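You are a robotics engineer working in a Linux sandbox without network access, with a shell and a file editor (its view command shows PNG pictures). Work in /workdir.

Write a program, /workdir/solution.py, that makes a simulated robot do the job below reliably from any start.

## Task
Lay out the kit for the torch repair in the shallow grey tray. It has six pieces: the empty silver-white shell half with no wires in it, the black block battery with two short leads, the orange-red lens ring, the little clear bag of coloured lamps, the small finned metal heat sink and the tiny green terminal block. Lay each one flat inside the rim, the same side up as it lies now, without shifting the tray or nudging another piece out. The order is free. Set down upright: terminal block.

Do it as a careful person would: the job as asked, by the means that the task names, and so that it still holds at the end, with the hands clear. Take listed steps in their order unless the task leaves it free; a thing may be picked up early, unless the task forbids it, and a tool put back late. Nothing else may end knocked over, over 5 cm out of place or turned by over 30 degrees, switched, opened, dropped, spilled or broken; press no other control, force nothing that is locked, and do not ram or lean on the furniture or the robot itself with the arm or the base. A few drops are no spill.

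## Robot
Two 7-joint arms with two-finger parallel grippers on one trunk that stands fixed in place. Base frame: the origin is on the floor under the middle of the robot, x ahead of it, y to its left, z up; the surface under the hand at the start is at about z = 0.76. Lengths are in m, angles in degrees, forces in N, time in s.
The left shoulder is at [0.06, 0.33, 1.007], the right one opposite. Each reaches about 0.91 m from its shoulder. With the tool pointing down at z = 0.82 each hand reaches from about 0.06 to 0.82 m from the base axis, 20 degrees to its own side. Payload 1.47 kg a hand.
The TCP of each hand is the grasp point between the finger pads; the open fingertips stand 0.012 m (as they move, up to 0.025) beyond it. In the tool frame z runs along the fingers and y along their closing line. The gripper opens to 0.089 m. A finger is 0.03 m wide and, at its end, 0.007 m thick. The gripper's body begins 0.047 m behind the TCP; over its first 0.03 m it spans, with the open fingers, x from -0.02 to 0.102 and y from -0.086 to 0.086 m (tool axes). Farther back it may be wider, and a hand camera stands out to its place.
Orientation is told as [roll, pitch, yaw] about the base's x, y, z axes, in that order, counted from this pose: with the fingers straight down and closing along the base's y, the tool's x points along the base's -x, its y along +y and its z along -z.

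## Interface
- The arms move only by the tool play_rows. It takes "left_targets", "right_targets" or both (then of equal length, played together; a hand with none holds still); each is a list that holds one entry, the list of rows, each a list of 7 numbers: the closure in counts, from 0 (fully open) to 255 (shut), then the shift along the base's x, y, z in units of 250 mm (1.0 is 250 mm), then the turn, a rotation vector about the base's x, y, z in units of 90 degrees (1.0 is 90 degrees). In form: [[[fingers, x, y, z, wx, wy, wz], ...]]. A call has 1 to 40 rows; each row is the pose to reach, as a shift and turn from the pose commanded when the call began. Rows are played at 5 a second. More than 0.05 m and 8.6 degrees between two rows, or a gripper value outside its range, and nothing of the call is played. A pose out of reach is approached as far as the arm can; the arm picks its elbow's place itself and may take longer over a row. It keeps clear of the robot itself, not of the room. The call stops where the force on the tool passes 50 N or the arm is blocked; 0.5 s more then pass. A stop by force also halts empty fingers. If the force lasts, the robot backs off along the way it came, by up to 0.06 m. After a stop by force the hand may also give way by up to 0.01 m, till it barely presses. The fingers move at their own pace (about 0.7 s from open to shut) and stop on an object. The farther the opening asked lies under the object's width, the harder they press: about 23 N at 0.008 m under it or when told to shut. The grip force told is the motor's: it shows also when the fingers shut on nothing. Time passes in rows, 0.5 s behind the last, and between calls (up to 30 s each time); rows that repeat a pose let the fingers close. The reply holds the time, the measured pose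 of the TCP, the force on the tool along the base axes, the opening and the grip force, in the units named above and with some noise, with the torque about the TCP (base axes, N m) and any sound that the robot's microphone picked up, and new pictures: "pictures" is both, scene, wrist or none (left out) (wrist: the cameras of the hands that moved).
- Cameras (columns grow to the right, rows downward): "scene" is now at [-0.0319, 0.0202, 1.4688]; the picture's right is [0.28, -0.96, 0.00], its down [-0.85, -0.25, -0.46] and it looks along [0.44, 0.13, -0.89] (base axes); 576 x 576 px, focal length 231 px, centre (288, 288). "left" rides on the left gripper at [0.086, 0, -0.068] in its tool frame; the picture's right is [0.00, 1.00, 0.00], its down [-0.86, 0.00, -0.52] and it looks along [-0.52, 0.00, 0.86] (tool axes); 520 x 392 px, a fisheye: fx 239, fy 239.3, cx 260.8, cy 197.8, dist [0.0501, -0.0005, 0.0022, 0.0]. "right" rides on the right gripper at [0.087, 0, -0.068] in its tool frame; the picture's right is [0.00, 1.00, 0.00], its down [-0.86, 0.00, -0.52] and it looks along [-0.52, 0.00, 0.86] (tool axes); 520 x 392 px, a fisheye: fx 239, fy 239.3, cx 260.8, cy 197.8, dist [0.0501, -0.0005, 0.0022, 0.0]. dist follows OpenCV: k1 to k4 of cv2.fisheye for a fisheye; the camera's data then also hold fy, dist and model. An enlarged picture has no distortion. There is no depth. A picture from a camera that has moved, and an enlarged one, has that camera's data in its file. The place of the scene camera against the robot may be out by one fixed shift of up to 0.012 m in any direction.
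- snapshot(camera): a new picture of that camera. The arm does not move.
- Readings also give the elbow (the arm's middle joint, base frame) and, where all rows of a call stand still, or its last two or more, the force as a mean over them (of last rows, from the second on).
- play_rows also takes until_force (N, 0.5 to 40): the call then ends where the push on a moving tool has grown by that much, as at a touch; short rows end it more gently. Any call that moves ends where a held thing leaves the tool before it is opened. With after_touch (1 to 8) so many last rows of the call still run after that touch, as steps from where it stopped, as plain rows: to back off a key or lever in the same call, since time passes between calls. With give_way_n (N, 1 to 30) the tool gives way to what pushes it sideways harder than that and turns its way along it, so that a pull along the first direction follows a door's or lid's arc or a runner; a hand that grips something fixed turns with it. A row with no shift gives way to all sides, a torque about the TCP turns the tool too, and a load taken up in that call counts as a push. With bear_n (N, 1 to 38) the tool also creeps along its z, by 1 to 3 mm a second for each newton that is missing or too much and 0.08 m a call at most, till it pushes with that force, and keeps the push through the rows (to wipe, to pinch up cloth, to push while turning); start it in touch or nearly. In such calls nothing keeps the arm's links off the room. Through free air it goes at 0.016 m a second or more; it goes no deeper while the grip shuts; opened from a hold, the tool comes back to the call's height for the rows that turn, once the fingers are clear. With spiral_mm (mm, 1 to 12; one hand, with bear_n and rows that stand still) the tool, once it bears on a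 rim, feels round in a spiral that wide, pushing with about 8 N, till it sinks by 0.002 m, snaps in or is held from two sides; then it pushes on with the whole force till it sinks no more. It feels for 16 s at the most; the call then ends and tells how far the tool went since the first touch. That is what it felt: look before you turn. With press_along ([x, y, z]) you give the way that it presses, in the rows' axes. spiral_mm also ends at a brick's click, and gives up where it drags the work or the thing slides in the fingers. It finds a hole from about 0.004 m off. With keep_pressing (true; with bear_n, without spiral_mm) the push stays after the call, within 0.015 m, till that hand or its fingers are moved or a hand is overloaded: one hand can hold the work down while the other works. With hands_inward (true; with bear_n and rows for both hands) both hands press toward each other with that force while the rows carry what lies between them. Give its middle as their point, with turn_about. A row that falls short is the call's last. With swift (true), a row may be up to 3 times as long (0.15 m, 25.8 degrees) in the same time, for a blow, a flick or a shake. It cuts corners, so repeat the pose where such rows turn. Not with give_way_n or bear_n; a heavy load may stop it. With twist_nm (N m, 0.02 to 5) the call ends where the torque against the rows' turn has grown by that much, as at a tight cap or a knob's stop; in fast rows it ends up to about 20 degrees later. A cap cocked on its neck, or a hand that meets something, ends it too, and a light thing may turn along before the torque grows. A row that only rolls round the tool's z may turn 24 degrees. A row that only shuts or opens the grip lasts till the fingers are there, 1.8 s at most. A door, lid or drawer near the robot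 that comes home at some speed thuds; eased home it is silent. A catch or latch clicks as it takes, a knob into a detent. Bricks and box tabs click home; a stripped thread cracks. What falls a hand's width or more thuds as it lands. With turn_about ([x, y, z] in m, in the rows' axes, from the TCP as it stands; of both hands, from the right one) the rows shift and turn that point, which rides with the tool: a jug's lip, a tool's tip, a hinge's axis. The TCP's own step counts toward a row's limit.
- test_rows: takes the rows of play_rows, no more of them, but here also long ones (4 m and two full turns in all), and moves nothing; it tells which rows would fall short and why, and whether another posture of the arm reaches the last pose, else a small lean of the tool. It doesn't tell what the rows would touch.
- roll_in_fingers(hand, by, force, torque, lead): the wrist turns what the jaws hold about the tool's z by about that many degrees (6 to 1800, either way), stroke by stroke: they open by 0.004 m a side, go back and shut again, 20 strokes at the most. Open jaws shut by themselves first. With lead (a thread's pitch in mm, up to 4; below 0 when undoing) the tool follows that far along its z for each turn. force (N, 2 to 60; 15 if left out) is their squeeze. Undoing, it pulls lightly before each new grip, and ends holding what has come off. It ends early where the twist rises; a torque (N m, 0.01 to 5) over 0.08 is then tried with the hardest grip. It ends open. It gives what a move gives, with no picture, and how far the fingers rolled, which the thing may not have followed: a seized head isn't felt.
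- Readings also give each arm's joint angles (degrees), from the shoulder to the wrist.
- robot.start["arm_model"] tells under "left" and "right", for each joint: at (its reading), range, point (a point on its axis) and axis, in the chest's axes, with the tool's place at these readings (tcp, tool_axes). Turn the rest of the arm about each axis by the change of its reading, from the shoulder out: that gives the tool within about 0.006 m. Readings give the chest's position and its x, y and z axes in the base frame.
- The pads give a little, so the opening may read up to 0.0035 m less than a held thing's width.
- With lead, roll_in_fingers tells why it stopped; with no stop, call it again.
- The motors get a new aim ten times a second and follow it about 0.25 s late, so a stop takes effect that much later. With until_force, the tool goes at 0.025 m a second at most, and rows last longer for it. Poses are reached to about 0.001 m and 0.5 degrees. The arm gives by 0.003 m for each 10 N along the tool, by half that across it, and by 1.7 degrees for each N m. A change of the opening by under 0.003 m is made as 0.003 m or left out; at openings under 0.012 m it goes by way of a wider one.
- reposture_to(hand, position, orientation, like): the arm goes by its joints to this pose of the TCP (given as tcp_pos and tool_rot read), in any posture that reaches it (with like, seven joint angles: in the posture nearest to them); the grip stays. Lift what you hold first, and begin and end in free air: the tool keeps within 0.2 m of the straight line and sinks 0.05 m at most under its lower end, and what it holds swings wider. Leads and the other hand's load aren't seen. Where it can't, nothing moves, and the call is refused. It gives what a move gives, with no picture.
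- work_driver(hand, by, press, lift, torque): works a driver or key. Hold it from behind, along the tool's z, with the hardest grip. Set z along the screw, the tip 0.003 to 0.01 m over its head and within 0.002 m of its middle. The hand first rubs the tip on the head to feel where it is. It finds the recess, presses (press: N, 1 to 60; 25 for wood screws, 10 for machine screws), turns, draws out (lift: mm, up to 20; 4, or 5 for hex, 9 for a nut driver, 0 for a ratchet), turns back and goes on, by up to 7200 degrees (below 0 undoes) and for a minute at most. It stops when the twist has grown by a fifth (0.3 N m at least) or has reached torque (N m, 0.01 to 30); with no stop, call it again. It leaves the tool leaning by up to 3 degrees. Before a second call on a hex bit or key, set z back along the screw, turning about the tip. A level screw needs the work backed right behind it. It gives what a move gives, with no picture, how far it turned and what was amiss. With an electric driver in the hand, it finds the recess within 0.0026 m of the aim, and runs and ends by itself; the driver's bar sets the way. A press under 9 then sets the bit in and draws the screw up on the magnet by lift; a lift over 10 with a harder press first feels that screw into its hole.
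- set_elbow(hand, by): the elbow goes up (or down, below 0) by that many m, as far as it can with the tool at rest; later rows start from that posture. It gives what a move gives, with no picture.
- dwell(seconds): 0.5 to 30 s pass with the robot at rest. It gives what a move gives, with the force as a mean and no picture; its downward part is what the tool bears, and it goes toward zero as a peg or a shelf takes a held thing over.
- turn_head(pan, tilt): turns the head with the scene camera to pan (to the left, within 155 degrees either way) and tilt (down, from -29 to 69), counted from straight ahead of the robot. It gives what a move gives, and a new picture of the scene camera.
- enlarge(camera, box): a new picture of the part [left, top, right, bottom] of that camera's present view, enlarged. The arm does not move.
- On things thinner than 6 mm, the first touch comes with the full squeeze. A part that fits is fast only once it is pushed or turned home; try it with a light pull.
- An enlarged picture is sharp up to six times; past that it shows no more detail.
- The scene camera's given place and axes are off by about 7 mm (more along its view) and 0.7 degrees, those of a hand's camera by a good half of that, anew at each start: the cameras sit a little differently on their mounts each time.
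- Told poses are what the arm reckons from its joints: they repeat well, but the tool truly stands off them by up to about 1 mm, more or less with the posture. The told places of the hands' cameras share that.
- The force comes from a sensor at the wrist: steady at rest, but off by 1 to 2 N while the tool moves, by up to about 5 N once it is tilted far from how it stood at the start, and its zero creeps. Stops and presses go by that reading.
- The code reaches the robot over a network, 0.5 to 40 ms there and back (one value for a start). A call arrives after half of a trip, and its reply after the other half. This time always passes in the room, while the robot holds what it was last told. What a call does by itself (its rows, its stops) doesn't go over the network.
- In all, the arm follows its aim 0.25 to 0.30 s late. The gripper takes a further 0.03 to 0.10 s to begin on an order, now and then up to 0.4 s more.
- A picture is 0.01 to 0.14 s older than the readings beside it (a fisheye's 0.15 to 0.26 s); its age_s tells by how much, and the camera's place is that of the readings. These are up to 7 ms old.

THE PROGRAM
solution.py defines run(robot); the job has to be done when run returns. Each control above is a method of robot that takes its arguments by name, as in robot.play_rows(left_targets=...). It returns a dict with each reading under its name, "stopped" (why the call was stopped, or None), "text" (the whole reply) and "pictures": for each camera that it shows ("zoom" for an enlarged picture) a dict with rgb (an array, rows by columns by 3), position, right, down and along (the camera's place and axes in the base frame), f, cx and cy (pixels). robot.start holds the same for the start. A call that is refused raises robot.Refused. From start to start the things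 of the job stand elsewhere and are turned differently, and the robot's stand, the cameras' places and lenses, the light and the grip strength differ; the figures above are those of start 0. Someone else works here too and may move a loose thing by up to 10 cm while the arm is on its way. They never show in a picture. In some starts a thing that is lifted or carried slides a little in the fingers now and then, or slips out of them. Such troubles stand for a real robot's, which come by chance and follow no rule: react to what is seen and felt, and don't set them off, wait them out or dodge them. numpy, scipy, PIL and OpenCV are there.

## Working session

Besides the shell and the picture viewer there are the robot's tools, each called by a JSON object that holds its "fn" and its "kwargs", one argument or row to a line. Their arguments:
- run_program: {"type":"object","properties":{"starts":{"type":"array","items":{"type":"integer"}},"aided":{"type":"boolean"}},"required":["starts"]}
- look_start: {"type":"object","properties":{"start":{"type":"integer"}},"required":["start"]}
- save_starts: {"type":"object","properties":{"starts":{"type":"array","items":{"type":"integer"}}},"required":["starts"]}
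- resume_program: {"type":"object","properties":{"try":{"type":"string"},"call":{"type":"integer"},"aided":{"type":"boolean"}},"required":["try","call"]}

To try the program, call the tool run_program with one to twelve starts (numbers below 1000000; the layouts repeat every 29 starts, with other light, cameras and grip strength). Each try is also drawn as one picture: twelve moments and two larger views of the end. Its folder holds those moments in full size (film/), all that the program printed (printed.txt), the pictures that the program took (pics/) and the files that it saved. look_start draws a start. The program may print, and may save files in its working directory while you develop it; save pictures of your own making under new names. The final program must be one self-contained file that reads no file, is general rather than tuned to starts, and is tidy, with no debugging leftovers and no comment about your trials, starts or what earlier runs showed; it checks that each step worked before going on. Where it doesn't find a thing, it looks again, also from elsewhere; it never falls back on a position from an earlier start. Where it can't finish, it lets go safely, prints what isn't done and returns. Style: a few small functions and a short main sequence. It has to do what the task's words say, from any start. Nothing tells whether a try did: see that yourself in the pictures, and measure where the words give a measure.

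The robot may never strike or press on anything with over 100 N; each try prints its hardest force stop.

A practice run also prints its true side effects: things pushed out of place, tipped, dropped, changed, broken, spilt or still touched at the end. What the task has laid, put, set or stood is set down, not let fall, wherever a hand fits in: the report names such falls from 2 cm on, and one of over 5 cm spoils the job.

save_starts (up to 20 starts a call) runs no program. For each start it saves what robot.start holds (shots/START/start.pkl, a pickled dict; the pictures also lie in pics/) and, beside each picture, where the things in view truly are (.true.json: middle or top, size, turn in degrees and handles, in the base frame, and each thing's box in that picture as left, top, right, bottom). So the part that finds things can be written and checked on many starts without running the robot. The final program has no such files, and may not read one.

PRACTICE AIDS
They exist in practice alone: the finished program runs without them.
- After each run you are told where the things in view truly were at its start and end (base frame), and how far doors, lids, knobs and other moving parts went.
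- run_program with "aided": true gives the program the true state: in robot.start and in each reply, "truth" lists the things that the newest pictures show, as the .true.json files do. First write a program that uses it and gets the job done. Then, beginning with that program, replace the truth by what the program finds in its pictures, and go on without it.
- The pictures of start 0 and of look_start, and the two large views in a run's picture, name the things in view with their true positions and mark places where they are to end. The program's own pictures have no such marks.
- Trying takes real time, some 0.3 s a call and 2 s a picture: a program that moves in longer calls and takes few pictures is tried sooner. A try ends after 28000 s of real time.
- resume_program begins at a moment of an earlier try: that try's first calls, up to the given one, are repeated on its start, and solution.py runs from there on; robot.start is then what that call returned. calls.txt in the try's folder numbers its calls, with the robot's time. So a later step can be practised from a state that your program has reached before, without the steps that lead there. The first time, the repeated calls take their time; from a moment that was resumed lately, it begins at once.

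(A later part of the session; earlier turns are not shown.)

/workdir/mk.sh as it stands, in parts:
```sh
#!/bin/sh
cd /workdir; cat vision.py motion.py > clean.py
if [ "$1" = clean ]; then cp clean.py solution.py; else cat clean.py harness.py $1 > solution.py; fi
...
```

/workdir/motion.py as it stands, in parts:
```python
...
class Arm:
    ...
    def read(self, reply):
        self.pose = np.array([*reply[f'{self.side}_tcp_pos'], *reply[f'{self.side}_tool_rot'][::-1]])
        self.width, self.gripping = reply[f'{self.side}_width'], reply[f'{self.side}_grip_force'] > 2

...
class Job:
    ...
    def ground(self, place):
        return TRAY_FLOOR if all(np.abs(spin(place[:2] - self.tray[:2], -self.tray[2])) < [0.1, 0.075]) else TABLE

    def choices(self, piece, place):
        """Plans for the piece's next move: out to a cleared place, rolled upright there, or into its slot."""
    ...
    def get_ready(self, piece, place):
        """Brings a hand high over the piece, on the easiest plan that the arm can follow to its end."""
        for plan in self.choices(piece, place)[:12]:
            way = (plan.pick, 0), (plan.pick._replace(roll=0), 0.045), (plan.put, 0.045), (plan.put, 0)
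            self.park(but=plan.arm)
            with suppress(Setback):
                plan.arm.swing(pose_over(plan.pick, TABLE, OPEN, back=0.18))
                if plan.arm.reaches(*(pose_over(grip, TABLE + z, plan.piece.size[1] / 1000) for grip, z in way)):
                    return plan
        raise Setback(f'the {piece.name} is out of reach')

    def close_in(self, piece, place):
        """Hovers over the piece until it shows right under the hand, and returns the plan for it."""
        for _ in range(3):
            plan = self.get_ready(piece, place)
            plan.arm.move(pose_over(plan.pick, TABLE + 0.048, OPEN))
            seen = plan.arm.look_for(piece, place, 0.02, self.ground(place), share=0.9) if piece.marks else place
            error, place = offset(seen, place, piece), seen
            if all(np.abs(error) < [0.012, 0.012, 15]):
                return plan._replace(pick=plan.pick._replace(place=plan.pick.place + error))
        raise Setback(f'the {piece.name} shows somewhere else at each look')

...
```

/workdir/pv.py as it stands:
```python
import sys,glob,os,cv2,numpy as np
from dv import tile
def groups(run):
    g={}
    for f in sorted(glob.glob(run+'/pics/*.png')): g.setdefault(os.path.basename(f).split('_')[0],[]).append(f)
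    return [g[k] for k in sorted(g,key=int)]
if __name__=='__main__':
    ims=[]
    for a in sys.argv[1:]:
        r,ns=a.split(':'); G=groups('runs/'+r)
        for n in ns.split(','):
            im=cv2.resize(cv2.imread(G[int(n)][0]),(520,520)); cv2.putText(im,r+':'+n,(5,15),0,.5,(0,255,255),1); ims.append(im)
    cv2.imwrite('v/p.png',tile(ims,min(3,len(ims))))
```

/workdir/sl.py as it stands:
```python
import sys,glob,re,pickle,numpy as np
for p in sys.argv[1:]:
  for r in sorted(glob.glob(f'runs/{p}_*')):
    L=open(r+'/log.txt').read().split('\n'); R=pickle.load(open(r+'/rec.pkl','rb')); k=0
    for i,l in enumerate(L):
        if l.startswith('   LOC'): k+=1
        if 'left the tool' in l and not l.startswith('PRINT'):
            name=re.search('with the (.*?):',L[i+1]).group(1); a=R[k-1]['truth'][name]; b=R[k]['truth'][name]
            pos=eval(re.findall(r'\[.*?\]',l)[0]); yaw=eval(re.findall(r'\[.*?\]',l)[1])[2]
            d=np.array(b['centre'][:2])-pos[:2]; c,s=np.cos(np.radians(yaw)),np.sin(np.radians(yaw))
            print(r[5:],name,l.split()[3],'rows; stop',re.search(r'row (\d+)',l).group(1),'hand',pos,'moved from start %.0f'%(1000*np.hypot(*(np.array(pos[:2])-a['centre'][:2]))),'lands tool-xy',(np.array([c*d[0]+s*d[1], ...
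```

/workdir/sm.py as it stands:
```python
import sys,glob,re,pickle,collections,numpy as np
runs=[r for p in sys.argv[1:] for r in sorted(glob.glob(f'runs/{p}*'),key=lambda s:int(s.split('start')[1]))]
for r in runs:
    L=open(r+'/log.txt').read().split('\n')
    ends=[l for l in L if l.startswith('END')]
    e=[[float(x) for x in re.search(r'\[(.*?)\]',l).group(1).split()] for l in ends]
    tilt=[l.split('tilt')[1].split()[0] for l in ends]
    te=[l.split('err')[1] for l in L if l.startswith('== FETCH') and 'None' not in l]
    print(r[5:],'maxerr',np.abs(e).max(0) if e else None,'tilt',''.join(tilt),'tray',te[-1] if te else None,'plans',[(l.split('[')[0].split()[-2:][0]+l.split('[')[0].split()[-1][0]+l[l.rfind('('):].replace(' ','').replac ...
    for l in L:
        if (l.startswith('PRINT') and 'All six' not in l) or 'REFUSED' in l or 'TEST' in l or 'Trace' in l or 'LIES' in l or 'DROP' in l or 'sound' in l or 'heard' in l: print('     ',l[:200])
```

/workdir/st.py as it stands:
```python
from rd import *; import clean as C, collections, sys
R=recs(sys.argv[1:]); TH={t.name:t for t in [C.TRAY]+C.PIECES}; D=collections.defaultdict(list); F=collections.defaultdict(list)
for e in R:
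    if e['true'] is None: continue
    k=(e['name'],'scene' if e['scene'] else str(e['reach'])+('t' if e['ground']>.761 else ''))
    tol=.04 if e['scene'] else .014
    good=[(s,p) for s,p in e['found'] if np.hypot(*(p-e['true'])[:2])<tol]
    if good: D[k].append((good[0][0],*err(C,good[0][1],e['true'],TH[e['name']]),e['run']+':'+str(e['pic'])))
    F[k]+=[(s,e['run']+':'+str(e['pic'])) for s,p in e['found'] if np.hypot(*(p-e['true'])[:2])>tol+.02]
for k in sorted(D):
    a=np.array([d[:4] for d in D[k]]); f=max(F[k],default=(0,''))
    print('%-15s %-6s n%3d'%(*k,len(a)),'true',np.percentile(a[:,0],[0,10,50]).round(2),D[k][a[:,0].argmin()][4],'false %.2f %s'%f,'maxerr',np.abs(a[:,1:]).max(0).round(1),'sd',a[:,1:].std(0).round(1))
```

{"fn": "run_program", "kwargs": {
  "starts": [17,13,21,22,23],
  "aided": true
}}

```text
start 17: the program ran to its end; ended at 280 s after 230 calls; force stops 0; side effects: none; picture: runs/018_start17/film.png
truly, at the start (base frame, m): lens ring middle [0.73, 0.037, 0.765], turned -90.0 degrees; parts tray top [0.354, 0.108, 0.764], turned -27.0 degrees; upper torch shell middle [0.433, 0.311, 0.771], turned -91.0 degrees; torch battery middle [0.377, -0.167, 0.77], turned 45.0 degrees; small parts bag middle [0.332, -0.319, 0.766], turned -127.0 degrees; used heat sink middle [0.416, -0.098, 0.766], turned 22.0 degrees; terminal block middle [0.443, -0.244, 0.766], turned -19.0 degrees; stylus middle [0.52, -0.101, 0.764], turned 75.0 degrees; block battery middle [0.505, -0.279, 0.768], turned 82.0 degrees; parts tray middle [0.354, 0.108, 0.772], turned -27.0 degrees; circuit board middle [0.605, -0.195, 0.767], turned -84.0 degrees; red probe middle [0.562, -0.316, 0.765], turned 90.0 degrees; volume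 knob middle [0.558, 0.314, 0.771], turned to 70.0 degrees (shut 0.0, open 270.0); glass fuse middle [0.506, -0.36, 0.763], turned -75.0 degrees; bass knob middle [0.554, 0.333, 0.771], turned to -0.0 degrees (shut -135.0, open 135.0); phone middle [0.601, 0.236, 0.764], turned -78.0 degrees
truly, at the end (base frame, m): lens ring middle [0.333, 0.083, 0.769], turned -162.0 degrees; parts tray top [0.354, 0.108, 0.764], turned -27.0 degrees; upper torch shell middle [0.406, 0.087, 0.775], turned -117.0 degrees; torch battery middle [0.311, 0.167, 0.774], turned 63.0 degrees; small parts bag middle [0.368, 0.144, 0.77], turned -27.0 degrees; used heat sink middle [0.28, 0.13, 0.77], turned 63.0 degrees; terminal block middle [0.277, 0.095, 0.77], turned 63.0 degrees; torch tail cap middle [0.57, 0.52, 0.844], turned -90.0 degrees; pocket torch switch middle [0.555, 0.52, 0.802], slid to -0.0 (shut 0.0, open 0.006); pocket torch middle [0.57, 0.52, 0.798], turned -90.0 degrees; red probe lead middle [0.557, -0.498, 0.766]; cell tester sliding contact middle [0.59, 0.695, 0.79], slid to 0.0 (shut 0.0, open 0.012); sponge middle [0.37, 0.9, 0.776]; cell tester middle [0.61, 0.655, 0.776], turned -90.0 degrees; rechargeable cell middle [0.555, 0.792, 0.771], turned -91.0 degrees; glass fuse middle [0.506, -0.36, 0.763], turned -75.0 degrees
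truly, parts that move: volume knob turns from 0 (shut) to 270 (open) degrees: 70 at the start, 70 to 70 on the way, 70 at the end; bass knob turns from -135 (shut) to 135 (open) degrees: -0 at the start, -0 to -0 on the way, -0 at the end; pocket torch switch slides from 0 (shut) to 6 (open) mm: -0 at the start, -0 to -0 on the way, -0 at the end; cell tester sliding contact slides from 0 (shut) to 12 (open) mm: 0 at the start, 0 to 0 on the way, 0 at the end; red clip jaw turns from 0 (shut) to 14 (open) degrees: -0 at the start, -0 to -0 on the way, -0 at the end; treble knob turns from -135 (shut) to 135 (open) degrees: 50 at the start, 50 to 50 on the way, 50 at the end; phone power button slides from 0 (shut) to 0 (open) mm: -0 at the start, -0 to -0 on the way, -0 at the end; small black clip jaw turns from 0 (shut) to 14 (open) degrees: -0 at the start, -0 to -0 on the way, -0 at the end
Setback with the battery: stopped in row 6 (left hand): the held thing left the tool; the commanded pose is now the measured one
All six pieces lie in the tray.

start 13: the program ran to its end; ended at 260 s after 229 calls; force stops 0; side effects: none; picture: runs/018_start13/film.png
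truly, at the start (base frame, m): lens ring middle [0.73, 0.037, 0.765], turned -90.0 degrees; parts tray top [0.403, 0.084, 0.764], turned -6.0 degrees; upper torch shell middle [0.287, 0.442, 0.771], turned 11.0 degrees; torch battery middle [0.368, -0.162, 0.77], turned -63.0 degrees; small parts bag middle [0.4, -0.321, 0.766], turned -76.0 degrees; used heat sink middle [0.346, -0.051, 0.766], turned 167.0 degrees; terminal block middle [0.228, -0.224, 0.766], turned 117.0 degrees; phone middle [0.601, 0.236, 0.764], turned -78.0 degrees; black test lead middle [0.7, 0.254, 0.765]; small black clip jaw middle [0.685, 0.143, 0.767], turned to -0.0 degrees (shut 0.0, open 14.0); red clip jaw middle [0.63, 0.121, 0.767], turned to -0.0 degrees (shut 0.0, open 14.0); red torch lead middle [0.65, 0.094, 0.775]; volume knob middle [0.558, 0.314, 0.771], turned to 70.0 degrees (shut 0.0, open 270.0); amplifier middle [0.607, 0.345, 0.77], turned 102.0 degrees; bass knob middle [0.554, 0.333, 0.771], turned to -0.0 degrees (shut -135.0, open 135.0); black lamp wire middle [0.639, 0.063, 0.782]
truly, at the end (base frame, m): lens ring middle [0.395, 0.055, 0.769], turned -148.0 degrees; parts tray top [0.404, 0.083, 0.764], turned -6.0 degrees; upper torch shell middle [0.463, 0.082, 0.775], turned -97.0 degrees; torch battery middle [0.361, 0.107, 0.774], turned -96.0 degrees; small parts bag middle [0.403, 0.125, 0.77], turned -7.0 degrees; used heat sink middle [0.328, 0.08, 0.77], turned -97.0 degrees; terminal block middle [0.338, 0.044, 0.77], turned 84.0 degrees; torch tail cap middle [0.57, 0.52, 0.844], turned -90.0 degrees; pocket torch switch middle [0.555, 0.52, 0.802], slid to -0.0 (shut 0.0, open 0.006); pocket torch middle [0.57, 0.52, 0.798], turned -90.0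 degrees; red probe lead middle [0.557, -0.498, 0.766]; cell tester sliding contact middle [0.59, 0.695, 0.79], slid to 0.0 (shut 0.0, open 0.012); sponge middle [0.37, 0.9, 0.776]; cell tester middle [0.61, 0.655, 0.776], turned -90.0 degrees; rechargeable cell middle [0.555, 0.792, 0.771], turned -91.0 degrees; glass fuse middle [0.506, -0.36, 0.763], turned -75.0 degrees
truly, parts that move: small black clip jaw turns from 0 (shut) to 14 (open) degrees: -0 at the start, -0 to -0 on the way, -0 at the end; red clip jaw turns from 0 (shut) to 14 (open) degrees: -0 at the start, -0 to -0 on the way, -0 at the end; volume knob turns from 0 (shut) to 270 (open) degrees: 70 at the start, 70 to 70 on the way, 70 at the end; bass knob turns from -135 (shut) to 135 (open) degrees: -0 at the start, -0 to -0 on the way, -0 at the end; pocket torch switch slides from 0 (shut) to 6 (open) mm: -0 at the start, -0 to -0 on the way, -0 at the end; cell tester sliding contact slides from 0 (shut) to 12 (open) mm: 0 at the start, 0 to 0 on the way, 0 at the end; torch slide switch slides from 0 (shut) to 4 (open) mm: 0 at the start, 0 to 0 on the way, 0 at the end; treble knob turns from -135 (shut) to 135 (open) degrees: 50 at the start, 50 to 50 on the way, 50 at the end
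All six pieces lie in the tray.

start 21: the program ran to its end; ended at 392 s after 331 calls; force stops 0; side effects: none; picture: runs/018_start21/film.png
truly, at the start (base frame, m): lens ring middle [0.78, 0.087, 0.765], turned -90.0 degrees; parts tray top [0.36, 0.051, 0.764], turned 177.0 degrees; upper torch shell middle [0.491, 0.455, 0.771], turned -73.0 degrees; torch battery middle [0.378, -0.241, 0.77], turned 106.0 degrees; small parts bag middle [0.407, -0.126, 0.766], turned 164.0 degrees; used heat sink middle [0.409, -0.311, 0.766], turned 26.0 degrees; terminal block middle [0.363, -0.07, 0.766], turned -2.0 degrees; block battery middle [0.555, -0.229, 0.768], turned 82.0 degrees; stylus middle [0.57, -0.051, 0.764], turned 75.0 degrees; glass fuse middle [0.556, -0.31, 0.763], turned -75.0 degrees; red probe middle [0.612, -0.266, 0.765], turned 90.0 degrees; circuit board middle [0.655, -0.145, 0.767], turned -84.0 degrees; black probe middle [0.662, -0.266, 0.766], turned 90.0 degrees; parts tray middle [0.36, 0.051, 0.772], turned 177.0 degrees; black probe lead middle [0.693, -0.366, 0.766]; volume knob middle [0.608, 0.364, 0.771], turned to 70.0 degrees (shut 0.0, open 270.0)
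truly, at the end (base frame, m): lens ring middle [0.353, 0.019, 0.769], turned -143.0 degrees; parts tray top [0.361, 0.052, 0.764], turned 177.0 degrees; upper torch shell middle [0.491, 0.455, 0.771], turned -73.0 degrees; torch battery middle [0.298, 0.087, 0.774], turned 88.0 degrees; small parts bag middle [0.359, 0.089, 0.77], turned 177.0 degrees; used heat sink middle [0.285, 0.041, 0.77], turned 88.0 degrees; terminal block middle [0.297, 0.008, 0.77], turned 87.0 degrees; torch tail cap middle [0.62, 0.57, 0.844], turned -90.0 degrees; pocket torch middle [0.62, 0.57, 0.798], turned -90.0 degrees; red probe lead middle [0.607, -0.448, 0.766]; screw jar lid middle [0.71, -0.77, 0.979], turned -90.0 degrees
truly, parts that move: volume knob turns from 0 (shut) to 270 (open) degrees: 70 at the start, 70 to 70 on the way, 70 at the end; pocket torch switch slides from 0 (shut) to 6 (open) mm: -0 at the start, -0 to -0 on the way, -0 at the end; red clip jaw turns from 0 (shut) to 14 (open) degrees: -0 at the start, -0 to -0 on the way, -0 at the end; torch slide switch slides from 0 (shut) to 4 (open) mm: 0 at the start, 0 to 0 on the way, 0 at the end; treble knob turns from -135 (shut) to 135 (open) degrees: 50 at the start, 50 to 50 on the way, 50 at the end; bass knob turns from -135 (shut) to 135 (open) degrees: -0 at the start, -0 to -0 on the way, -0 at the end
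Setback with the shell half: the shell half is not where it was expected
Setback with the shell half: the shell half is not where it was expected
Setback with the shell half: the shell half is not where it was expected
Setback with the shell half: the shell half is not where it was expected
Setback with the shell half: the shell half is not where it was expected
Setback with the shell half: the shell half is not where it was expected
Setback with the shell half: the shell half is not where it was expected
Setback with the shell half: the shell half is not where it was expected
Setback with the shell half: the shell half is not where it was expected
Setback with the shell half: the shell half is not where it was expected
Setback with the shell half: the shell half is not where it was expected
Setback with the shell half: the shell half is not where it was expected
Not laid in the tray: shell half.

start 22: the program ran to its end; ended at 249 s after 206 calls; force stops 0; side effects: none; picture: runs/018_start22/film.png
truly, at the start (base frame, m): lens ring middle [0.73, 0.087, 0.765], turned -90.0 degrees; parts tray top [0.351, 0.072, 0.764], turned 83.0 degrees; upper torch shell middle [0.426, 0.355, 0.771], turned 68.0 degrees; torch battery middle [0.482, 0.076, 0.77], turned 9.0 degrees; small parts bag middle [0.236, -0.168, 0.766], turned -94.0 degrees; used heat sink middle [0.265, -0.112, 0.766], turned 125.0 degrees; terminal block middle [0.354, -0.209, 0.766], turned 114.0 degrees; stylus middle [0.52, -0.051, 0.764], turned 75.0 degrees; block battery middle [0.505, -0.229, 0.768], turned 82.0 degrees; circuit board middle [0.605, -0.145, 0.767], turned -84.0 degrees; red probe middle [0.562, -0.266, 0.765], turned 90.0 degrees; glass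 fuse middle [0.506, -0.31, 0.763], turned -75.0 degrees; parts tray middle [0.351, 0.072, 0.772], turned 83.0 degrees; volume knob middle [0.558, 0.364, 0.771], turned to 70.0 degrees (shut 0.0, open 270.0); phone middle [0.601, 0.286, 0.764], turned -78.0 degrees; black probe middle [0.612, -0.266, 0.766], turned 90.0 degrees
truly, at the end (base frame, m): lens ring middle [0.384, 0.063, 0.769], turned -93.0 degrees; parts tray top [0.351, 0.072, 0.764], turned 83.0 degrees; upper torch shell middle [0.354, 0.13, 0.775], turned -7.0 degrees; torch battery middle [0.33, 0.028, 0.774], turned -7.0 degrees; small parts bag middle [0.314, 0.073, 0.77], turned -97.0 degrees; used heat sink middle [0.359, -0.002, 0.77], turned 174.0 degrees; terminal block middle [0.393, 0.006, 0.77], turned 174.0 degrees; torch tail cap middle [0.57, 0.57, 0.844], turned -90.0 degrees; pocket torch switch middle [0.555, 0.57, 0.802], slid to -0.0 (shut 0.0, open 0.006); pocket torch middle [0.57, 0.57, 0.798], turned -90.0 degrees; screw jar lid middle [0.66, -0.77, 0.979], turned -90.0 degrees; red probe lead middle [0.557, -0.448, 0.766]; screw jar middle [0.66, -0.77, 0.939], turned -90.0 degrees; cell tester sliding contact middle [0.59, 0.745, 0.79], slid to 0.0 (shut 0.0, open 0.012); treble knob middle [0.549, 0.402, 0.771], turned to 50.0 degrees (shut -135.0, open 135.0); cell tester middle [0.61, 0.705, 0.776], turned -90.0 degrees
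truly, parts that move: volume knob turns from 0 (shut) to 270 (open) degrees: 70 at the start, 70 to 70 on the way, 70 at the end; pocket torch switch slides from 0 (shut) to 6 (open) mm: -0 at the start, -0 to -0 on the way, -0 at the end; cell tester sliding contact slides from 0 (shut) to 12 (open) mm: 0 at the start, 0 to 0 on the way, 0 at the end; treble knob turns from -135 (shut) to 135 (open) degrees: 50 at the start, 50 to 50 on the way, 50 at the end; bass knob turns from -135 (shut) to 135 (open) degrees: -0 at the start, -0 to -0 on the way, -0 at the end; red clip jaw turns from 0 (shut) to 14 (open) degrees: -0 at the start, -0 to -0 on the way, -0 at the end; torch slide switch slides from 0 (shut) to 4 (open) mm: 0 at the start, 0 to 0 on the way, 0 at the end; phone power button slides from 0 (shut) to 0 (open) mm: -0 at the start, -0 to -0 on the way, -0 at the end
All six pieces lie in the tray.

start 23: the program ran to its end; ended at 270 s after 219 calls; force stops 0; side effects: none; picture: runs/018_start23/film.png
truly, at the start (base frame, m): lens ring middle [0.78, 0.087, 0.765], turned -90.0 degrees; parts tray top [0.382, 0.104, 0.764], turned 50.0 degrees; upper torch shell middle [0.351, 0.393, 0.771], turned 56.0 degrees; torch battery middle [0.322, -0.092, 0.77], turned -49.0 degrees; small parts bag middle [0.333, -0.261, 0.766], turned 34.0 degrees; used heat sink middle [0.44, -0.09, 0.766], turned 106.0 degrees; terminal block middle [0.268, -0.157, 0.766], turned -141.0 degrees; block battery middle [0.555, -0.229, 0.768], turned 82.0 degrees; stylus middle [0.57, -0.05, 0.764], turned 75.0 degrees; circuit board middle [0.655, -0.145, 0.767], turned -84.0 degrees; glass fuse middle [0.556, -0.31, 0.763], turned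 -75.0 degrees; red probe middle [0.612, -0.266, 0.765], turned 90.0 degrees; parts tray middle [0.382, 0.104, 0.772], turned 50.0 degrees; black probe middle [0.662, -0.266, 0.766], turned 90.0 degrees; volume knob middle [0.608, 0.364, 0.771], turned to 70.0 degrees (shut 0.0, open 270.0); torch reflector middle [0.661, 0.093, 0.777], turned -58.0 degrees
truly, at the end (base frame, m): lens ring middle [0.405, 0.081, 0.769], turned -100.0 degrees; parts tray top [0.382, 0.104, 0.764], turned 50.0 degrees; upper torch shell middle [0.417, 0.152, 0.775], turned -40.0 degrees; torch battery middle [0.343, 0.08, 0.774], turned -40.0 degrees; small parts bag middle [0.355, 0.127, 0.77], turned 50.0 degrees; used heat sink middle [0.349, 0.041, 0.77], turned 140.0 degrees; terminal block middle [0.382, 0.028, 0.77], turned 140.0 degrees; torch tail cap middle [0.62, 0.57, 0.844], turned -90.0 degrees; pocket torch switch middle [0.605, 0.57, 0.802], slid to -0.0 (shut 0.0, open 0.006); pocket torch middle [0.62, 0.57, 0.798], turned -90.0 degrees; red probe lead middle [0.608, -0.448, 0.766]; screw jar lid middle [0.71, -0.77, 0.979], turned -90.0 degrees
truly, parts that move: volume knob turns from 0 (shut) to 270 (open) degrees: 70 at the start, 70 to 70 on the way, 70 at the end; pocket torch switch slides from 0 (shut) to 6 (open) mm: -0 at the start, -0 to -0 on the way, -0 at the end; red clip jaw turns from 0 (shut) to 14 (open) degrees: -0 at the start, -0 to -0 on the way, -0 at the end; bass knob turns from -135 (shut) to 135 (open) degrees: -0 at the start, -0 to -0 on the way, -0 at the end; phone power button slides from 0 (shut) to 0 (open) mm: -0 at the start, -0 to -0 on the way, -0 at the end; torch slide switch slides from 0 (shut) to 4 (open) mm: 0 at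 the start, 0 to 0 on the way, 0 at the end; treble knob turns from -135 (shut) to 135 (open) degrees: 50 at the start, 50 to 50 on the way, 50 at the end
Setback with the heat sink: the heat sink is not where it was expected
All six pieces lie in the tray.
```

```bash
cd /workdir && python3 sm.py 018; grep -n "shell half" runs/018_start21/log.txt | cut -c1-220 | head -40; grep -n "heat sink" runs/018_start23/log.txt | cut -c1-220
```

```text
018_start13 maxerr [2.4 5.7 1. ] tilt 000000 tray  [-0.6  2.7 -0.5] plans ['30l', '43l(20,0)', '29r', '28r', '24l', '39r(15,-6)']
      191 reposture_to REFUSED it found no way there; nothing moved {'hand': 'left', 'position': [0.22560000000000002, -0.22580000000000003, 0.9521676133225795], 'orientation': [0.0, 0.0, 125.0], 'like': [7
      192 TEST left hand would fall short: row 9 (row 9: the arm would meet the other arm; short by 0.024 m and 0.0 degrees; no clear posture reaches the last pose from here; it does with the tool turned by
      193 reposture_to REFUSED it found no way there; nothing moved {'hand': 'left', 'position': [0.21770763012013972, -0.21452852768760602, 0.9527436936781133], 'orientation': [0.0, 5.0, 125.0], 'like': [7
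      194 TEST left hand would fall short: row 9 (row 9: the arm would meet the other arm; short by 0.029 m and 1.0 degrees; no clear posture reaches the last pose from here; it does with the tool turned by
      195 reposture_to REFUSED it found no way there; nothing moved {'hand': 'left', 'position': [0.2098491841959461, -0.2033055038048782, 0.9518528781429323], 'orientation': [0.0, 10.0, 125.0], 'like': [74
      196 TEST left hand would fall short: row 9 (row 9: the arm would meet the other arm; short by 0.03 m and 1.0 degrees; no clear posture reaches the last pose from here; it does with the tool turned by 
      197 reposture_to REFUSED it found no way there; nothing moved {'hand': 'left', 'position': [0.23349236987986036, -0.23707147231239406, 0.9527436936781133], 'orientation': [0.0, -5.0, 125.0], 'like': [
      198 TEST left hand would fall short: row 9 (row 9: the arm would meet the other arm; short by 0.007 m and 0.0 degrees; no clear posture reaches the last pose from here; it does with the tool turned by
      199 reposture_to REFUSED it found no way there; nothing moved {'hand': 'left', 'position': [0.20205852695576107, -0.19217929219609697, 0.9495019463611485], 'orientation': [0.0, 15.0, 125.0], 'like': [
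      200 TEST left hand would fall short: row 8 (row 8: the arm would meet the other arm; short by 0.027 m and 1.0 degrees; no clear posture reaches the last pose from here; it does with the tool turned by
      201 reposture_to REFUSED it found no way there; nothing moved {'hand': 'left', 'position': [0.19275244697578195, -0.17888883262210706, 0.9457087903431528], 'orientation': [0.0, 20.0, 125.0], 'like': [
      202 TEST left hand would fall short: row 8 (row 8: the arm would meet the other arm; short by 0.009 m and 0.0 degrees; no clear posture reaches the last pose from here; it does with the tool turned by
018_start17 maxerr [2.9 2.4 0. ] tilt 000000 tray  [-1.   2.3 -0.2] plans ['27l', '43l(20,0)', '28l', '26l', '27r', '24l', '28r']
      PRINT Setback with the battery: stopped in row 6 (left hand): the held thing left the tool; the commanded pose is now the measured one
018_start21 maxerr [ 51.9 404.6  20. ] tilt 000000 tray  [-1.6 -0.1  0.5] plans ['24r', '44l(25,0)', '28r', '28r', '29l', '29l', '29l', '29l', '29l', '29l', '29l', '29l', '29l', '29l', '29l', '29l', '28r']
      PRINT Setback with the shell half: the shell half is not where it was expected
      PRINT Setback with the shell half: the shell half is not where it was expected
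      PRINT Setback with the shell half: the shell half is not where it was expected
      PRINT Setback with the shell half: the shell half is not where it was expected
      PRINT Setback with the shell half: the shell half is not where it was expected
      PRINT Setback with the shell half: the shell half is not where it was expected
      PRINT Setback with the shell half: the shell half is not where it was expected
      PRINT Setback with the shell half: the shell half is not where it was expected
      PRINT Setback with the shell half: the shell half is not where it was expected
      PRINT Setback with the shell half: the shell half is not where it was expected
      PRINT Setback with the shell half: the shell half is not where it was expected
      PRINT Setback with the shell half: the shell half is not where it was expected
      PRINT Not laid in the tray: shell half.
018_start22 maxerr [1.1 2.  1. ] tilt 000000 tray  [0.4 0.  0.6] plans ['25r', '39l(15,0)', '27l', '23r', '24l', '26r']
018_start23 maxerr [3.5 1.6 0. ] tilt 000000 tray  [1.3 1.8 0.1] plans ['28r', '26r', '41l(25,0)', '25r', '26r', '24l', '27r']
      PRINT Setback with the heat sink: the heat sink is not where it was expected
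8:   LOC pic9 shell half [0.32 0.55] need 0.45 [('0.60', [0.2, -16.5, -0.5]), ('0.38', [856.0, -62.3, 82.5]), ('0.35', [730.9, 139.8, 73.6])] 6.1s
118:== FETCH shell half tray [  0.3594   0.0519 177.4578] err [-1.6 -0.1  0.5]
121:   LOC pic49 shell half 0.115 need 0.50 [('0.67', [0.1, -1.0, -0.5]), ('0.33', [-58.7, -0.6, -0.4]), ('0.27', [135.5, 54.2, 84.8])] 1.4s
123:   PLAN shell half 29 left [  0.488   0.454 466.479] [  0.415   0.053 447.458] (0, 0)
125:   LOC pic51 shell half 0.02 need 0.45 [('0.44', [1.3, -0.6, 2.0])] 0.6s
126:PRINT Setback with the shell half: the shell half is not where it was expected
129:== FETCH shell half tray [  0.3594   0.0519 177.4578] err [-1.6 -0.1  0.5]
132:   LOC pic53 shell half 0.115 need 0.50 [('0.66', [0.1, -1.0, -0.5]), ('0.30', [-59.6, -0.5, -0.4]), ('0.23', [101.9, 77.6, -5.1])] 1.4s
134:   PLAN shell half 29 left [  0.488   0.454 466.479] [  0.415   0.053 447.458] (0, 0)
136:   LOC pic55 shell half 0.02 need 0.45 [('0.43', [-0.5, -0.8, 0.3])] 0.6s
137:PRINT Setback with the shell half: the shell half is not where it was expected
140:== FETCH shell half tray [  0.3594   0.0519 177.4578] err [-1.6 -0.1  0.5]
143:   LOC pic57 shell half 0.115 need 0.50 [('0.71', [0.5, -0.3, 0.3]), ('0.33', [-55.7, 0.5, -1.2]), ('0.26', [93.2, 80.0, -5.9])] 1.5s
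145:   PLAN shell half 29 left [  0.489   0.454 467.275] [  0.415   0.053 447.458] (0, 0)
147:   LOC pic59 shell half 0.02 need 0.45 [('0.42', [1.5, -0.5, 1.2])] 0.6s
148:PRINT Setback with the shell half: the shell half is not where it was expected
151:== FETCH shell half tray [  0.3594   0.0519 177.4578] err [-1.6 -0.1  0.5]
154:   LOC pic61 shell half 0.115 need 0.50 [('0.66', [0.1, -1.0, -0.5]), ('0.33', [138.0, 79.8, 85.7]), ('0.32', [-57.9, -0.2, -1.2])] 1.5s
156:   PLAN shell half 29 left [  0.488   0.454 466.479] [  0.415   0.053 447.458] (0, 0)
158:   LOC pic63 shell half 0.02 need 0.45 [('0.43', [0.1, -1.0, 0.3])] 0.6s
159:PRINT Setback with the shell half: the shell half is not where it was expected
162:== FETCH shell half tray [  0.3594   0.0519 177.4578] err [-1.6 -0.1  0.5]
165:   LOC pic65 shell half 0.115 need 0.50 [('0.66', [-0.5, -1.4, -0.5]), ('0.32', [-58.0, -0.8, -0.4]), ('0.28', [97.6, 77.8, -4.3])] 1.5s
167:   PLAN shell half 29 left [  0.488   0.454 466.479] [  0.415   0.053 447.458] (0, 0)
169:   LOC pic67 shell half 0.02 need 0.45 [('0.44', [-0.1, -0.8, 0.3])] 0.6s
170:PRINT Setback with the shell half: the shell half is not where it was expected
173:== FETCH shell half tray [  0.3594   0.0519 177.4578] err [-1.6 -0.1  0.5]
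176:   LOC pic69 shell half 0.115 need 0.50 [('0.66', [-0.5, -1.4, -0.5]), ('0.32', [-57.4, -1.0, -0.4]), ('0.23', [102.0, 77.3, -4.3])] 1.5s
178:   PLAN shell half 29 left [  0.488   0.454 466.479] [  0.415   0.053 447.458] (0, 0)
180:   LOC pic71 shell half 0.02 need 0.45 [('0.45', [-0.1, -0.8, 0.3])] 0.6s
181:PRINT Setback with the shell half: the shell half is not where it was expected
184:== FETCH shell half tray [  0.3594   0.0519 177.4578] err [-1.6 -0.1  0.5]
187:   LOC pic73 shell half 0.115 need 0.50 [('0.71', [0.5, -0.3, 0.3]), ('0.33', [-59.6, 1.0, -2.0]), ('0.26', [93.7, 80.5, -7.5])] 1.5s
189:   PLAN shell half 29 left [  0.489   0.454 467.275] [  0.415   0.053 447.458] (0, 0)
191:   LOC pic75 shell half 0.02 need 0.45 [('0.43', [2.1, -0.7, 2.0])] 0.6s
192:PRINT Setback with the shell half: the shell half is not where it was expected
195:== FETCH shell half tray [  0.3594   0.0519 177.4578] err [-1.6 -0.1  0.5]
198:   LOC pic77 shell half 0.115 need 0.50 [('0.65', [0.1, -1.0, -0.5]), ('0.32', [138.1, 82.6, 85.7]), ('0.31', [-58.7, -0.6, -0.4])] 1.5s
200:   PLAN shell half 29 left [  0.488   0.454 466.479] [  0.415   0.053 447.458] (0, 0)
202:   LOC pic79 shell half 0.02 need 0.45 [('0.44', [1.8, -0.1, 1.2])] 0.6s
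4:   LOC pic11 heat sink [0.32 0.55] need 0.36 [('0.55', [20.3, -7.7, -0.6]), ('0.33', [-260.6, -330.6, -8.3]), ('0.32', [-224.8, -128.0, -16.0])] 4.8s
16:== FETCH heat sink tray [  0.3833   0.1058 230.1338] err [1.3 1.8 0.1]
18:   LOC pic19 heat sink 0.115 need 0.40 [('0.61', [-0.8, -2.7, -0.6]), ('0.38', [-0.8, 5.9, -0.6]), ('0.34', [-1.1, -12.4, -0.6])] 0.7s
21:   PLAN heat sink 28 right [  0.44   -0.087 195.417] [  0.348   0.04  230.134] (0, 0)
23:   LOC pic21 heat sink 0.02 need 0.36 [('0.08', [-74.5, -39.9, -89.0]), ('0.07', [-73.6, -25.2, 81.4]), ('0.06', [-36.6, -19.8, -50.5])] 0.2s
24:PRINT Setback with the heat sink: the heat sink is not where it was expected
27:== FETCH heat sink tray [  0.3833   0.1058 230.1338] err [1.3 1.8 0.1]
30:   LOC pic23 heat sink 0.115 need 0.40 [('0.52', [0.7, 1.7, 0.4]), ('0.42', [3.0, 7.3, -1.5]), ('0.23', [-162.6, -1.1, 58.2])] 0.7s
32:   PLAN heat sink 26 right [  0.396  -0.139 195.417] [  0.348   0.04  230.134] (0, 0)
34:   LOC pic25 heat sink 0.02 need 0.36 [('0.47', [0.7, -1.4, 4.3]), ('0.30', [-0.8, 7.7, 15.8]), ('0.26', [-1.3, -10.2, -11.9])] 0.2s
37:   LOC pic27 heat sink 0.008 need 0.28 [('0.46', [-0.5, -1.1, -1.5])] 0.1s
50:   LOC pic29 heat sink 0.025 need 0.22 [('0.48', [-0.7, -0.6, 4.0]), ('0.39', [0.1, -8.5, -5.7]), ('0.22', [12.4, 1.6, -89.3])] 0.2s
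75:   LOC pic37 heat sink 0.025 need 0.22 [('0.55', [-1.8, -1.5, 0.1]), ('0.36', [-1.8, -9.0, -5.7]), ('0.35', [-3.0, 7.7, 9.7])] 0.2s
100:   LOC pic45 heat sink 0.025 need 0.22 [('0.45', [-0.0, -0.2, 3.0]), ('0.36', [-2.4, -8.3, -8.6]), ('0.22', [12.6, 0.5, -86.5])] 0.2s
125:   LOC pic53 heat sink 0.025 need 0.22 [('0.44', [-0.0, -0.2, -0.9]), ('0.35', [-2.4, -8.3, -8.6]), ('0.22', [12.2, 0.9, -86.5])] 0.2s
152:   LOC pic61 heat sink 0.025 need 0.22 [('0.51', [-1.7, -1.6, 4.0]), ('0.35', [-2.9, 6.7, 4.0]), ('0.27', [-5.5, -9.5, -17.2])] 0.2s
180:   LOC pic69 heat sink 0.025 need 0.22 [('0.45', [-0.0, -0.2, 0.1]), ('0.36', [-2.3, -8.4, -9.5]), ('0.22', [12.1, 1.3, -85.5])] 0.2s
188:END heat sink [-3.5  0.2  0. ] tilt 0 [0.764, 0.777]
```

```bash
cd /workdir && python3 pv.py 018_start21:49,51,55,59; python3 st.py 011 012 015 018 | grep -i -E "shell|name|reach" | head -30
```

```text
shell half      0.008  n 28 true [0.46 0.47 0.57] 015_start15:59 false 0.00  maxerr [9.5 6.7 5.5] sd [2.3 2.  2.1]
shell half      0.01t  n 33 true [0.61 0.71 0.77] 012_start8:55 false 0.00  maxerr [6.9 3.3 1.8] sd [2.7 1.5 0.8]
shell half      0.02   n 40 true [0.42 0.43 0.56] 018_start21:95 false 0.40 012_start13:59 maxerr [8.  2.1 4.2] sd [1.9 0.9 1.5]
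shell half      0.025t n 26 true [0.55 0.65 0.74] 018_start22:57 false 0.00  maxerr [3.7 2.8 1.7] sd [1.1 1.3 0.7]
shell half      0.115  n 41 true [0.59 0.64 0.67] 018_start13:62 false 0.60 012_start13:57 maxerr [3.6 9.4 3.4] sd [1.3 2.7 1. ]
shell half      scene  n 29 true [0.39 0.49 0.66] 018_start13:60 false 0.56 012_start6:11 maxerr [34.1 29.7  9.6] sd [15.4 17.1  2.5]
```

View /workdir/v/p.png

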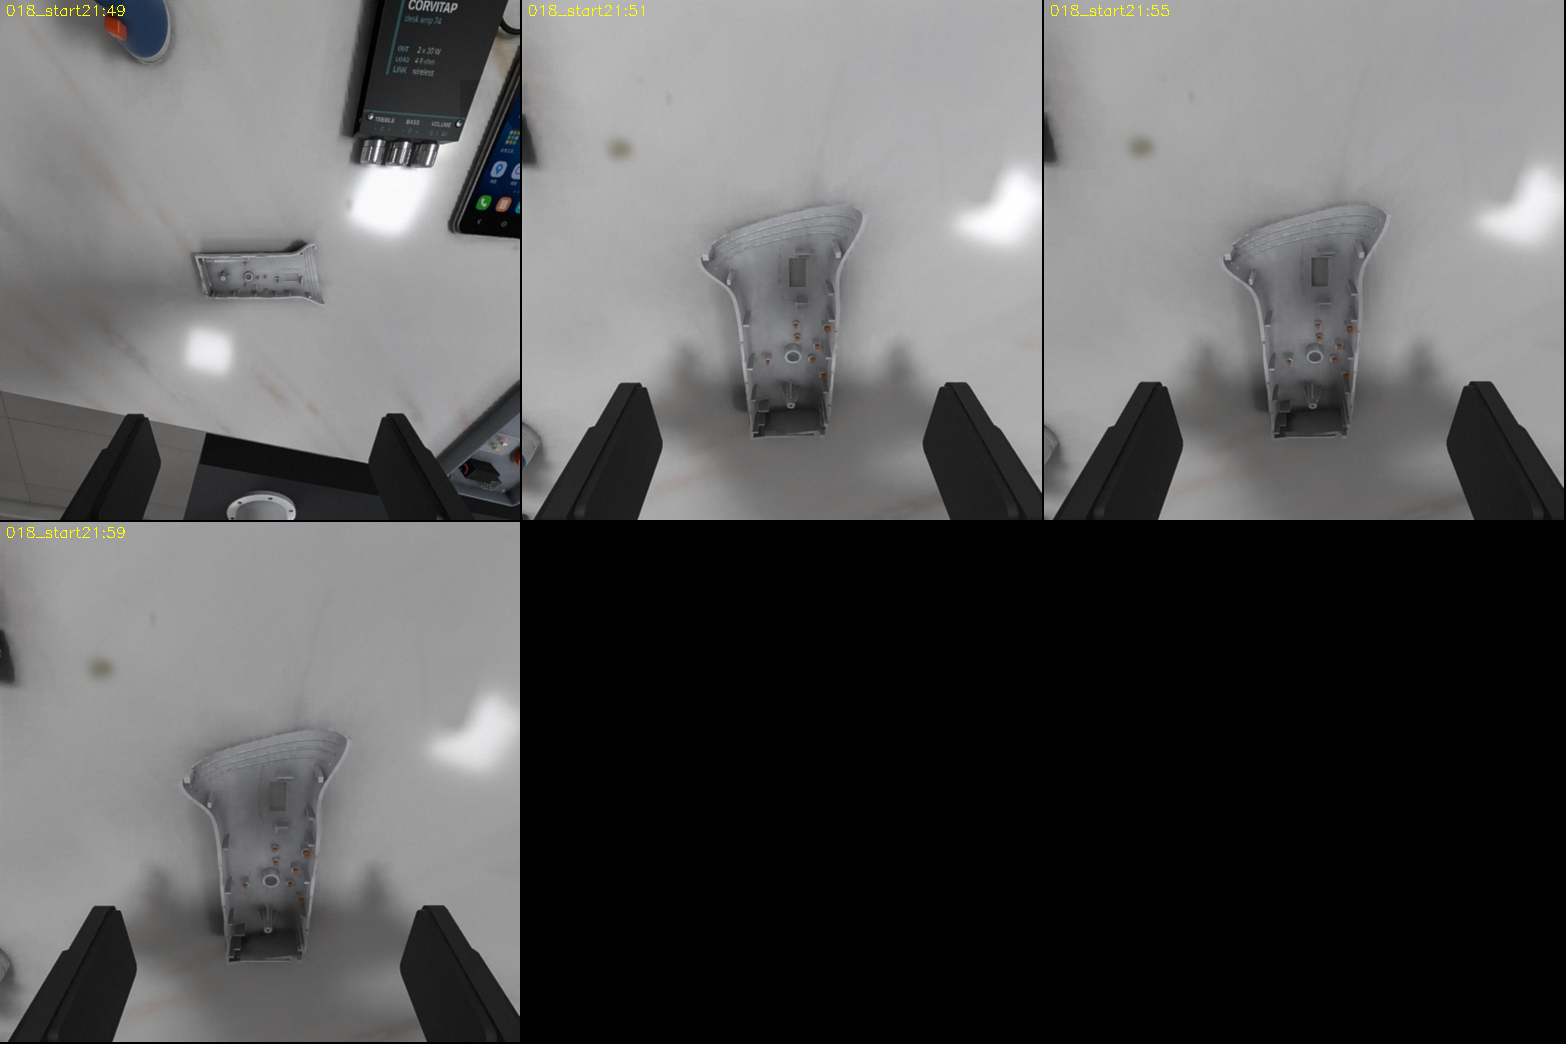

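```bash
cd /workdir && python3 st.py 015 018; cat st.py; cat rd.py
```

```text
bag of lamps    0.008  n 14 true [0.31 0.33 0.45] 018_start21:45 false 0.00  maxerr [2.4 2.2 4.2] sd [1.1 1.1 1.8]
bag of lamps    0.02   n 14 true [0.47 0.49 0.6 ] 018_start21:43 false 0.02 015_start16:45 maxerr [2.6 2.2 4.2] sd [1.1 1.1 1.8]
bag of lamps    0.025t n 41 true [0.52 0.57 0.67] 018_start13:49 false 0.06 018_start23:69 maxerr [2.6 2.8 3.4] sd [1.1 1.3 1.6]
bag of lamps    0.115  n 14 true [0.63 0.67 0.7 ] 018_start21:41 false 0.08 015_start16:43 maxerr [3.  2.4 3.2] sd [1.4 1.1 1.3]
bag of lamps    scene  n 14 true [0.68 0.69 0.71] 018_start17:11 false 0.17 015_start20:11 maxerr [17.7 17.4  3.2] sd [8.2 6.8 1.5]
battery         0.008  n 15 true [0.85 0.86 0.87] 015_start19:39 false 0.00  maxerr [2.2 1.6 3.3] sd [1.  0.7 1.4]
battery         0.02   n 15 true [0.85 0.86 0.88] 015_start19:37 false 0.02 015_start9:37 maxerr [1.8 2.  3.3] sd [1.  0.8 1.2]
battery         0.025t n 55 true [0.52 0.68 0.86] 015_start17:180 false 0.11 015_start9:41 maxerr [2.6 3.7 5.5] sd [1.1 1.5 1.7]
battery         0.115  n 15 true [0.78 0.79 0.85] 015_start19:35 false 0.53 015_start12:35 maxerr [4.1 3.2 4.3] sd [1.7 1.3 2. ]
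battery         scene  n 14 true [0.78 0.82 0.91] 015_start12:11 false 0.57 015_start16:11 maxerr [23.8 18.   3.3] sd [9.4 9.8 1.3]
heat sink       0.008  n 15 true [0.41 0.44 0.5 ] 015_start20:23 false 0.00  maxerr [2.3 3.1 5.4] sd [1.3 1.1 2.4]
heat sink       0.02   n 15 true [0.43 0.45 0.53] 015_start20:21 false 0.09 015_start15:21 maxerr [2.9 2.4 4.9] sd [1.2 0.8 2.6]
heat sink       0.025t n 77 true [0.36 0.39 0.48] 015_start16:41 false 0.34 015_start9:65 maxerr [ 4.1  3.5 10.4] sd [1.6 1.3 3.5]
heat sink       0.115  n 22 true [0.22 0.24 0.57] 015_start17:132 false 0.35 015_start17:33 maxerr [ 2.6  3.8 10. ] sd [1.3 1.9 3. ]
heat sink       scene  n 16 true [0.3  0.41 0.55] 015_start17:44 false 0.42 015_start9:11 maxerr [20.3 23.5  7.6] sd [ 7.4 11.8  3.1]
lens ring       0.008  n 14 true [0.51 0.51 0.6 ] 015_start15:35 false 0.00  maxerr [2.  1.4 0.2] sd [1.  0.8 0.2]
lens ring       0.02   n 14 true [0.55 0.56 0.61] 015_start15:33 false 0.00  maxerr [2.2 1.4 0.2] sd [1.  0.8 0.2]
lens ring       0.025t n 69 true [0.72 0.75 0.82] 018_start13:76 false 0.03 018_start22:41 maxerr [3.2 2.6 0.4] sd [1.5 1.1 0.3]
lens ring       0.115  n 14 true [0.72 0.77 0.8 ] 018_start23:31 false 0.11 018_start17:27 maxerr [2.2 1.8 0.2] sd [1.  0.8 0.2]
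lens ring       scene  n 14 true [0.46 0.49 0.52] 018_start13:11 false 0.14 015_start16:11 maxerr [17.2 30.4  0.2] sd [ 7.7 15.7  0.1]
shell half      0.008  n 13 true [0.46 0.46 0.55] 015_start15:59 false 0.00  maxerr [2.8 1.2 1.6] sd [0.9 0.5 0.9]
shell half      0.02   n 25 true [0.42 0.43 0.52] 018_start21:95 false 0.17 015_start17:184 maxerr [2.1 1.3 2. ] sd [1.  0.6 0.8]
shell half      0.025t n 26 true [0.55 0.65 0.74] 018_start22:57 false 0.00  maxerr [3.7 2.8 1.7] sd [1.1 1.3 0.7]
shell half      0.115  n 26 true [0.59 0.64 0.67] 018_start13:62 false 0.39 015_start14:55 maxerr [2.3 2.6 1.6] sd [0.9 1.  0.7]
shell half      scene  n 14 true [0.39 0.5  0.59] 018_start13:60 false 0.48 015_start16:11 maxerr [34.1 29.7  9.6] sd [12.8 19.2  3.1]
terminal block  0.008  n 16 true [0.66 0.67 0.79] 015_start17:198 false 0.00  maxerr [1.5 1.8 8. ] sd [0.8 0.9 2.9]
terminal block  0.02   n 16 true [0.78 0.82 0.85] 015_start18:61 false 0.02 015_start20:61 maxerr [1.8 1.7 5.5] sd [0.9 1.  2.5]
terminal block  0.025t n 14 true [0.68 0.69 0.8 ] 015_start9:65 false 0.00  maxerr [1.7 3.6 8. ] sd [0.9 1.7 3.7]
terminal block  0.115  n 17 true [0.73 0.74 0.76] 015_start18:59 false 0.00  maxerr [ 2.7  3.  10. ] sd [1.2 1.4 3.8]
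terminal block  scene  n 14 true [0.56 0.63 0.75] 018_start23:11 false 0.34 015_start9:11 maxerr [21.4 11.4 10. ] sd [8.8 5.9 4.5]
tray            0.02   n 28 true [0.78 0.8  0.82] 015_start17:15 false 0.00  maxerr [4.2 3.  1.5] sd [1.6 1.6 0.6]
tray            0.025  n 82 true [0.74 0.77 0.8 ] 018_start17:25 false 0.00  maxerr [3.8 3.7 1. ] sd [1.8 1.5 0.5]
tray            0.115  n 14 true [0.8  0.8  0.83] 018_start23:13 false 0.40 015_start12:13 maxerr [4.1 2.6 0.9] sd [2.1 1.4 0.5]
tray            scene  n 11 true [0.67 0.68 0.78] 018_start13:11 false 0.50 015_start15:11 maxerr [20.5 28.9  1.5] sd [10.9 13.7  0.7]
from rd import *; import clean as C, collections, sys
R=recs(sys.argv[1:]); TH={t.name:t for t in [C.TRAY]+C.PIECES}; D=collections.defaultdict(list); F=collections.defaultdict(list)
for e in R:
    if e['true'] is None: continue
    k=(e['name'],'scene' if e['scene'] else str(e['reach'])+('t' if e['ground']>.761 else ''))
    tol=.04 if e['scene'] else .014
    good=[(s,p) for s,p in e['found'] if np.hypot(*(p-e['true'])[:2])<tol]
    if good: D[k].append((good[0][0],*err(C,good[0][1],e['true'],TH[e['name']]),e['run']+':'+str(e['pic'])))
    F[k]+=[(s,e['run']+':'+str(e['pic'])) for s,p in e['found'] if np.hypot(*(p-e['true'])[:2])>tol+.02]
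for k in sorted(D):
    a=np.array([d[:4] for d in D[k]]); f=max(F[k],default=(0,''))
    print('%-15s %-6s n%3d'%(*k,len(a)),'true',np.percentile(a[:,0],[0,10,50]).round(2),D[k][a[:,0].argmin()][4],'false %.2f %s'%f,'maxerr',np.abs(a[:,1:]).max(0).round(1),'sd',a[:,1:].std(0).round(1))
import glob,pickle,cv2,numpy as np
from pv import groups
def recs(pats=('011','012')):
    out=[]
    for p in pats:
        for r in sorted(glob.glob(f'runs/{p}_*')):
            G=groups(r)
            for e in pickle.load(open(r+'/rec.pkl','rb')):
                e['run']=r[5:]; e['file']=G[e['pic']][0]; e['scene']=np.ndim(e['reach'])>0; e['G']=G; out.append(e)
    return out
def pic(e):
    if e['scene']:
        import json
        fs=[]; k=e['pic']
        while e['G'][k][0].endswith('zoom.png'): fs.insert(0,e['G'][k][0]); k-=1
        js=[json.load(open(f[:-4]+'.json')) for f in fs]; n=sum(abs(j['cy']-js[0]['cy'])<1 for j in js)
        ims=[cv2.imread(f)[...,::-1] for f in fs]
        return dict(e['cam'],rgb=np.vstack([np.hstack(ims[i:i+n]) for i in range(0,len(ims),n)]))
    return dict(e['cam'],rgb=cv2.imread(e['file'])[...,::-1].copy())
def scored(C,picture, thing, centre, reach, ground=.76):
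    t=thing._replace(least_score=0); S=[]; m=C.matches
    def w(*a):
        r=m(*a)
        if a[-1]==1: S.extend(r)
        return r
    C.matches=w
    try: C.locate(picture,t,centre,reach,ground)
    finally: C.matches=m
    return sorted(S,key=lambda s:-s[0])
def err(C,p,t,thing):
    d=C.offset(p,t,thing); return np.array([*C.spin(d[:2],-t[2])*1000,d[2]])
```

```bash
cd /workdir && python3 - <<'E'
s=open('motion.py').read()
s=s.replace("self.ground(place), share=0.9) if piece.marks else place","self.ground(place), share=0.7) if piece.marks else place")
s=s.replace("self.choices(piece, place)[:12]","self.choices(piece, place)[:25]")
open('motion.py','w').write(s)
E
python3 sl.py 011 012 013 014 015 018 | cut -c1-250
```

```text
012_start13 bag of lamps 22 rows; stop 11 hand [0.4619, -0.1394, 0.8244] moved from start 192 lands tool-xy [15.  4.] tilt 0 -> 0 [0.76, 0.772]
012_start3 battery 10 rows; stop 3 hand [0.3372, -0.0514, 0.8241] moved from start 61 lands tool-xy [51. 24.] tilt 0 -> 0 [0.76, 0.78]
012_start4 battery 4 rows; stop 4 hand [0.3395, -0.1309, 0.826] moved from start 13 lands tool-xy [ 4. 19.] tilt 0 -> 0 [0.76, 0.78]
012_start5 terminal block 20 rows; stop 3 hand [0.4493, -0.2077, 0.8259] moved from start 41 lands tool-xy [-21.   8.] tilt 0 -> 0 [0.76, 0.773]Traceback (most recent call last):
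  File "/workdir/sl.py", line 4, in <module>
    L=open(r+'/log.txt').read().split('\n'); R=pickle.load(open(r+'/rec.pkl','rb')); k=0
      ~~~~^^^^^^^^^^^^^^
FileNotFoundError: [Errno 2] No such file or directory: 'runs/013_start9/log.txt'
```

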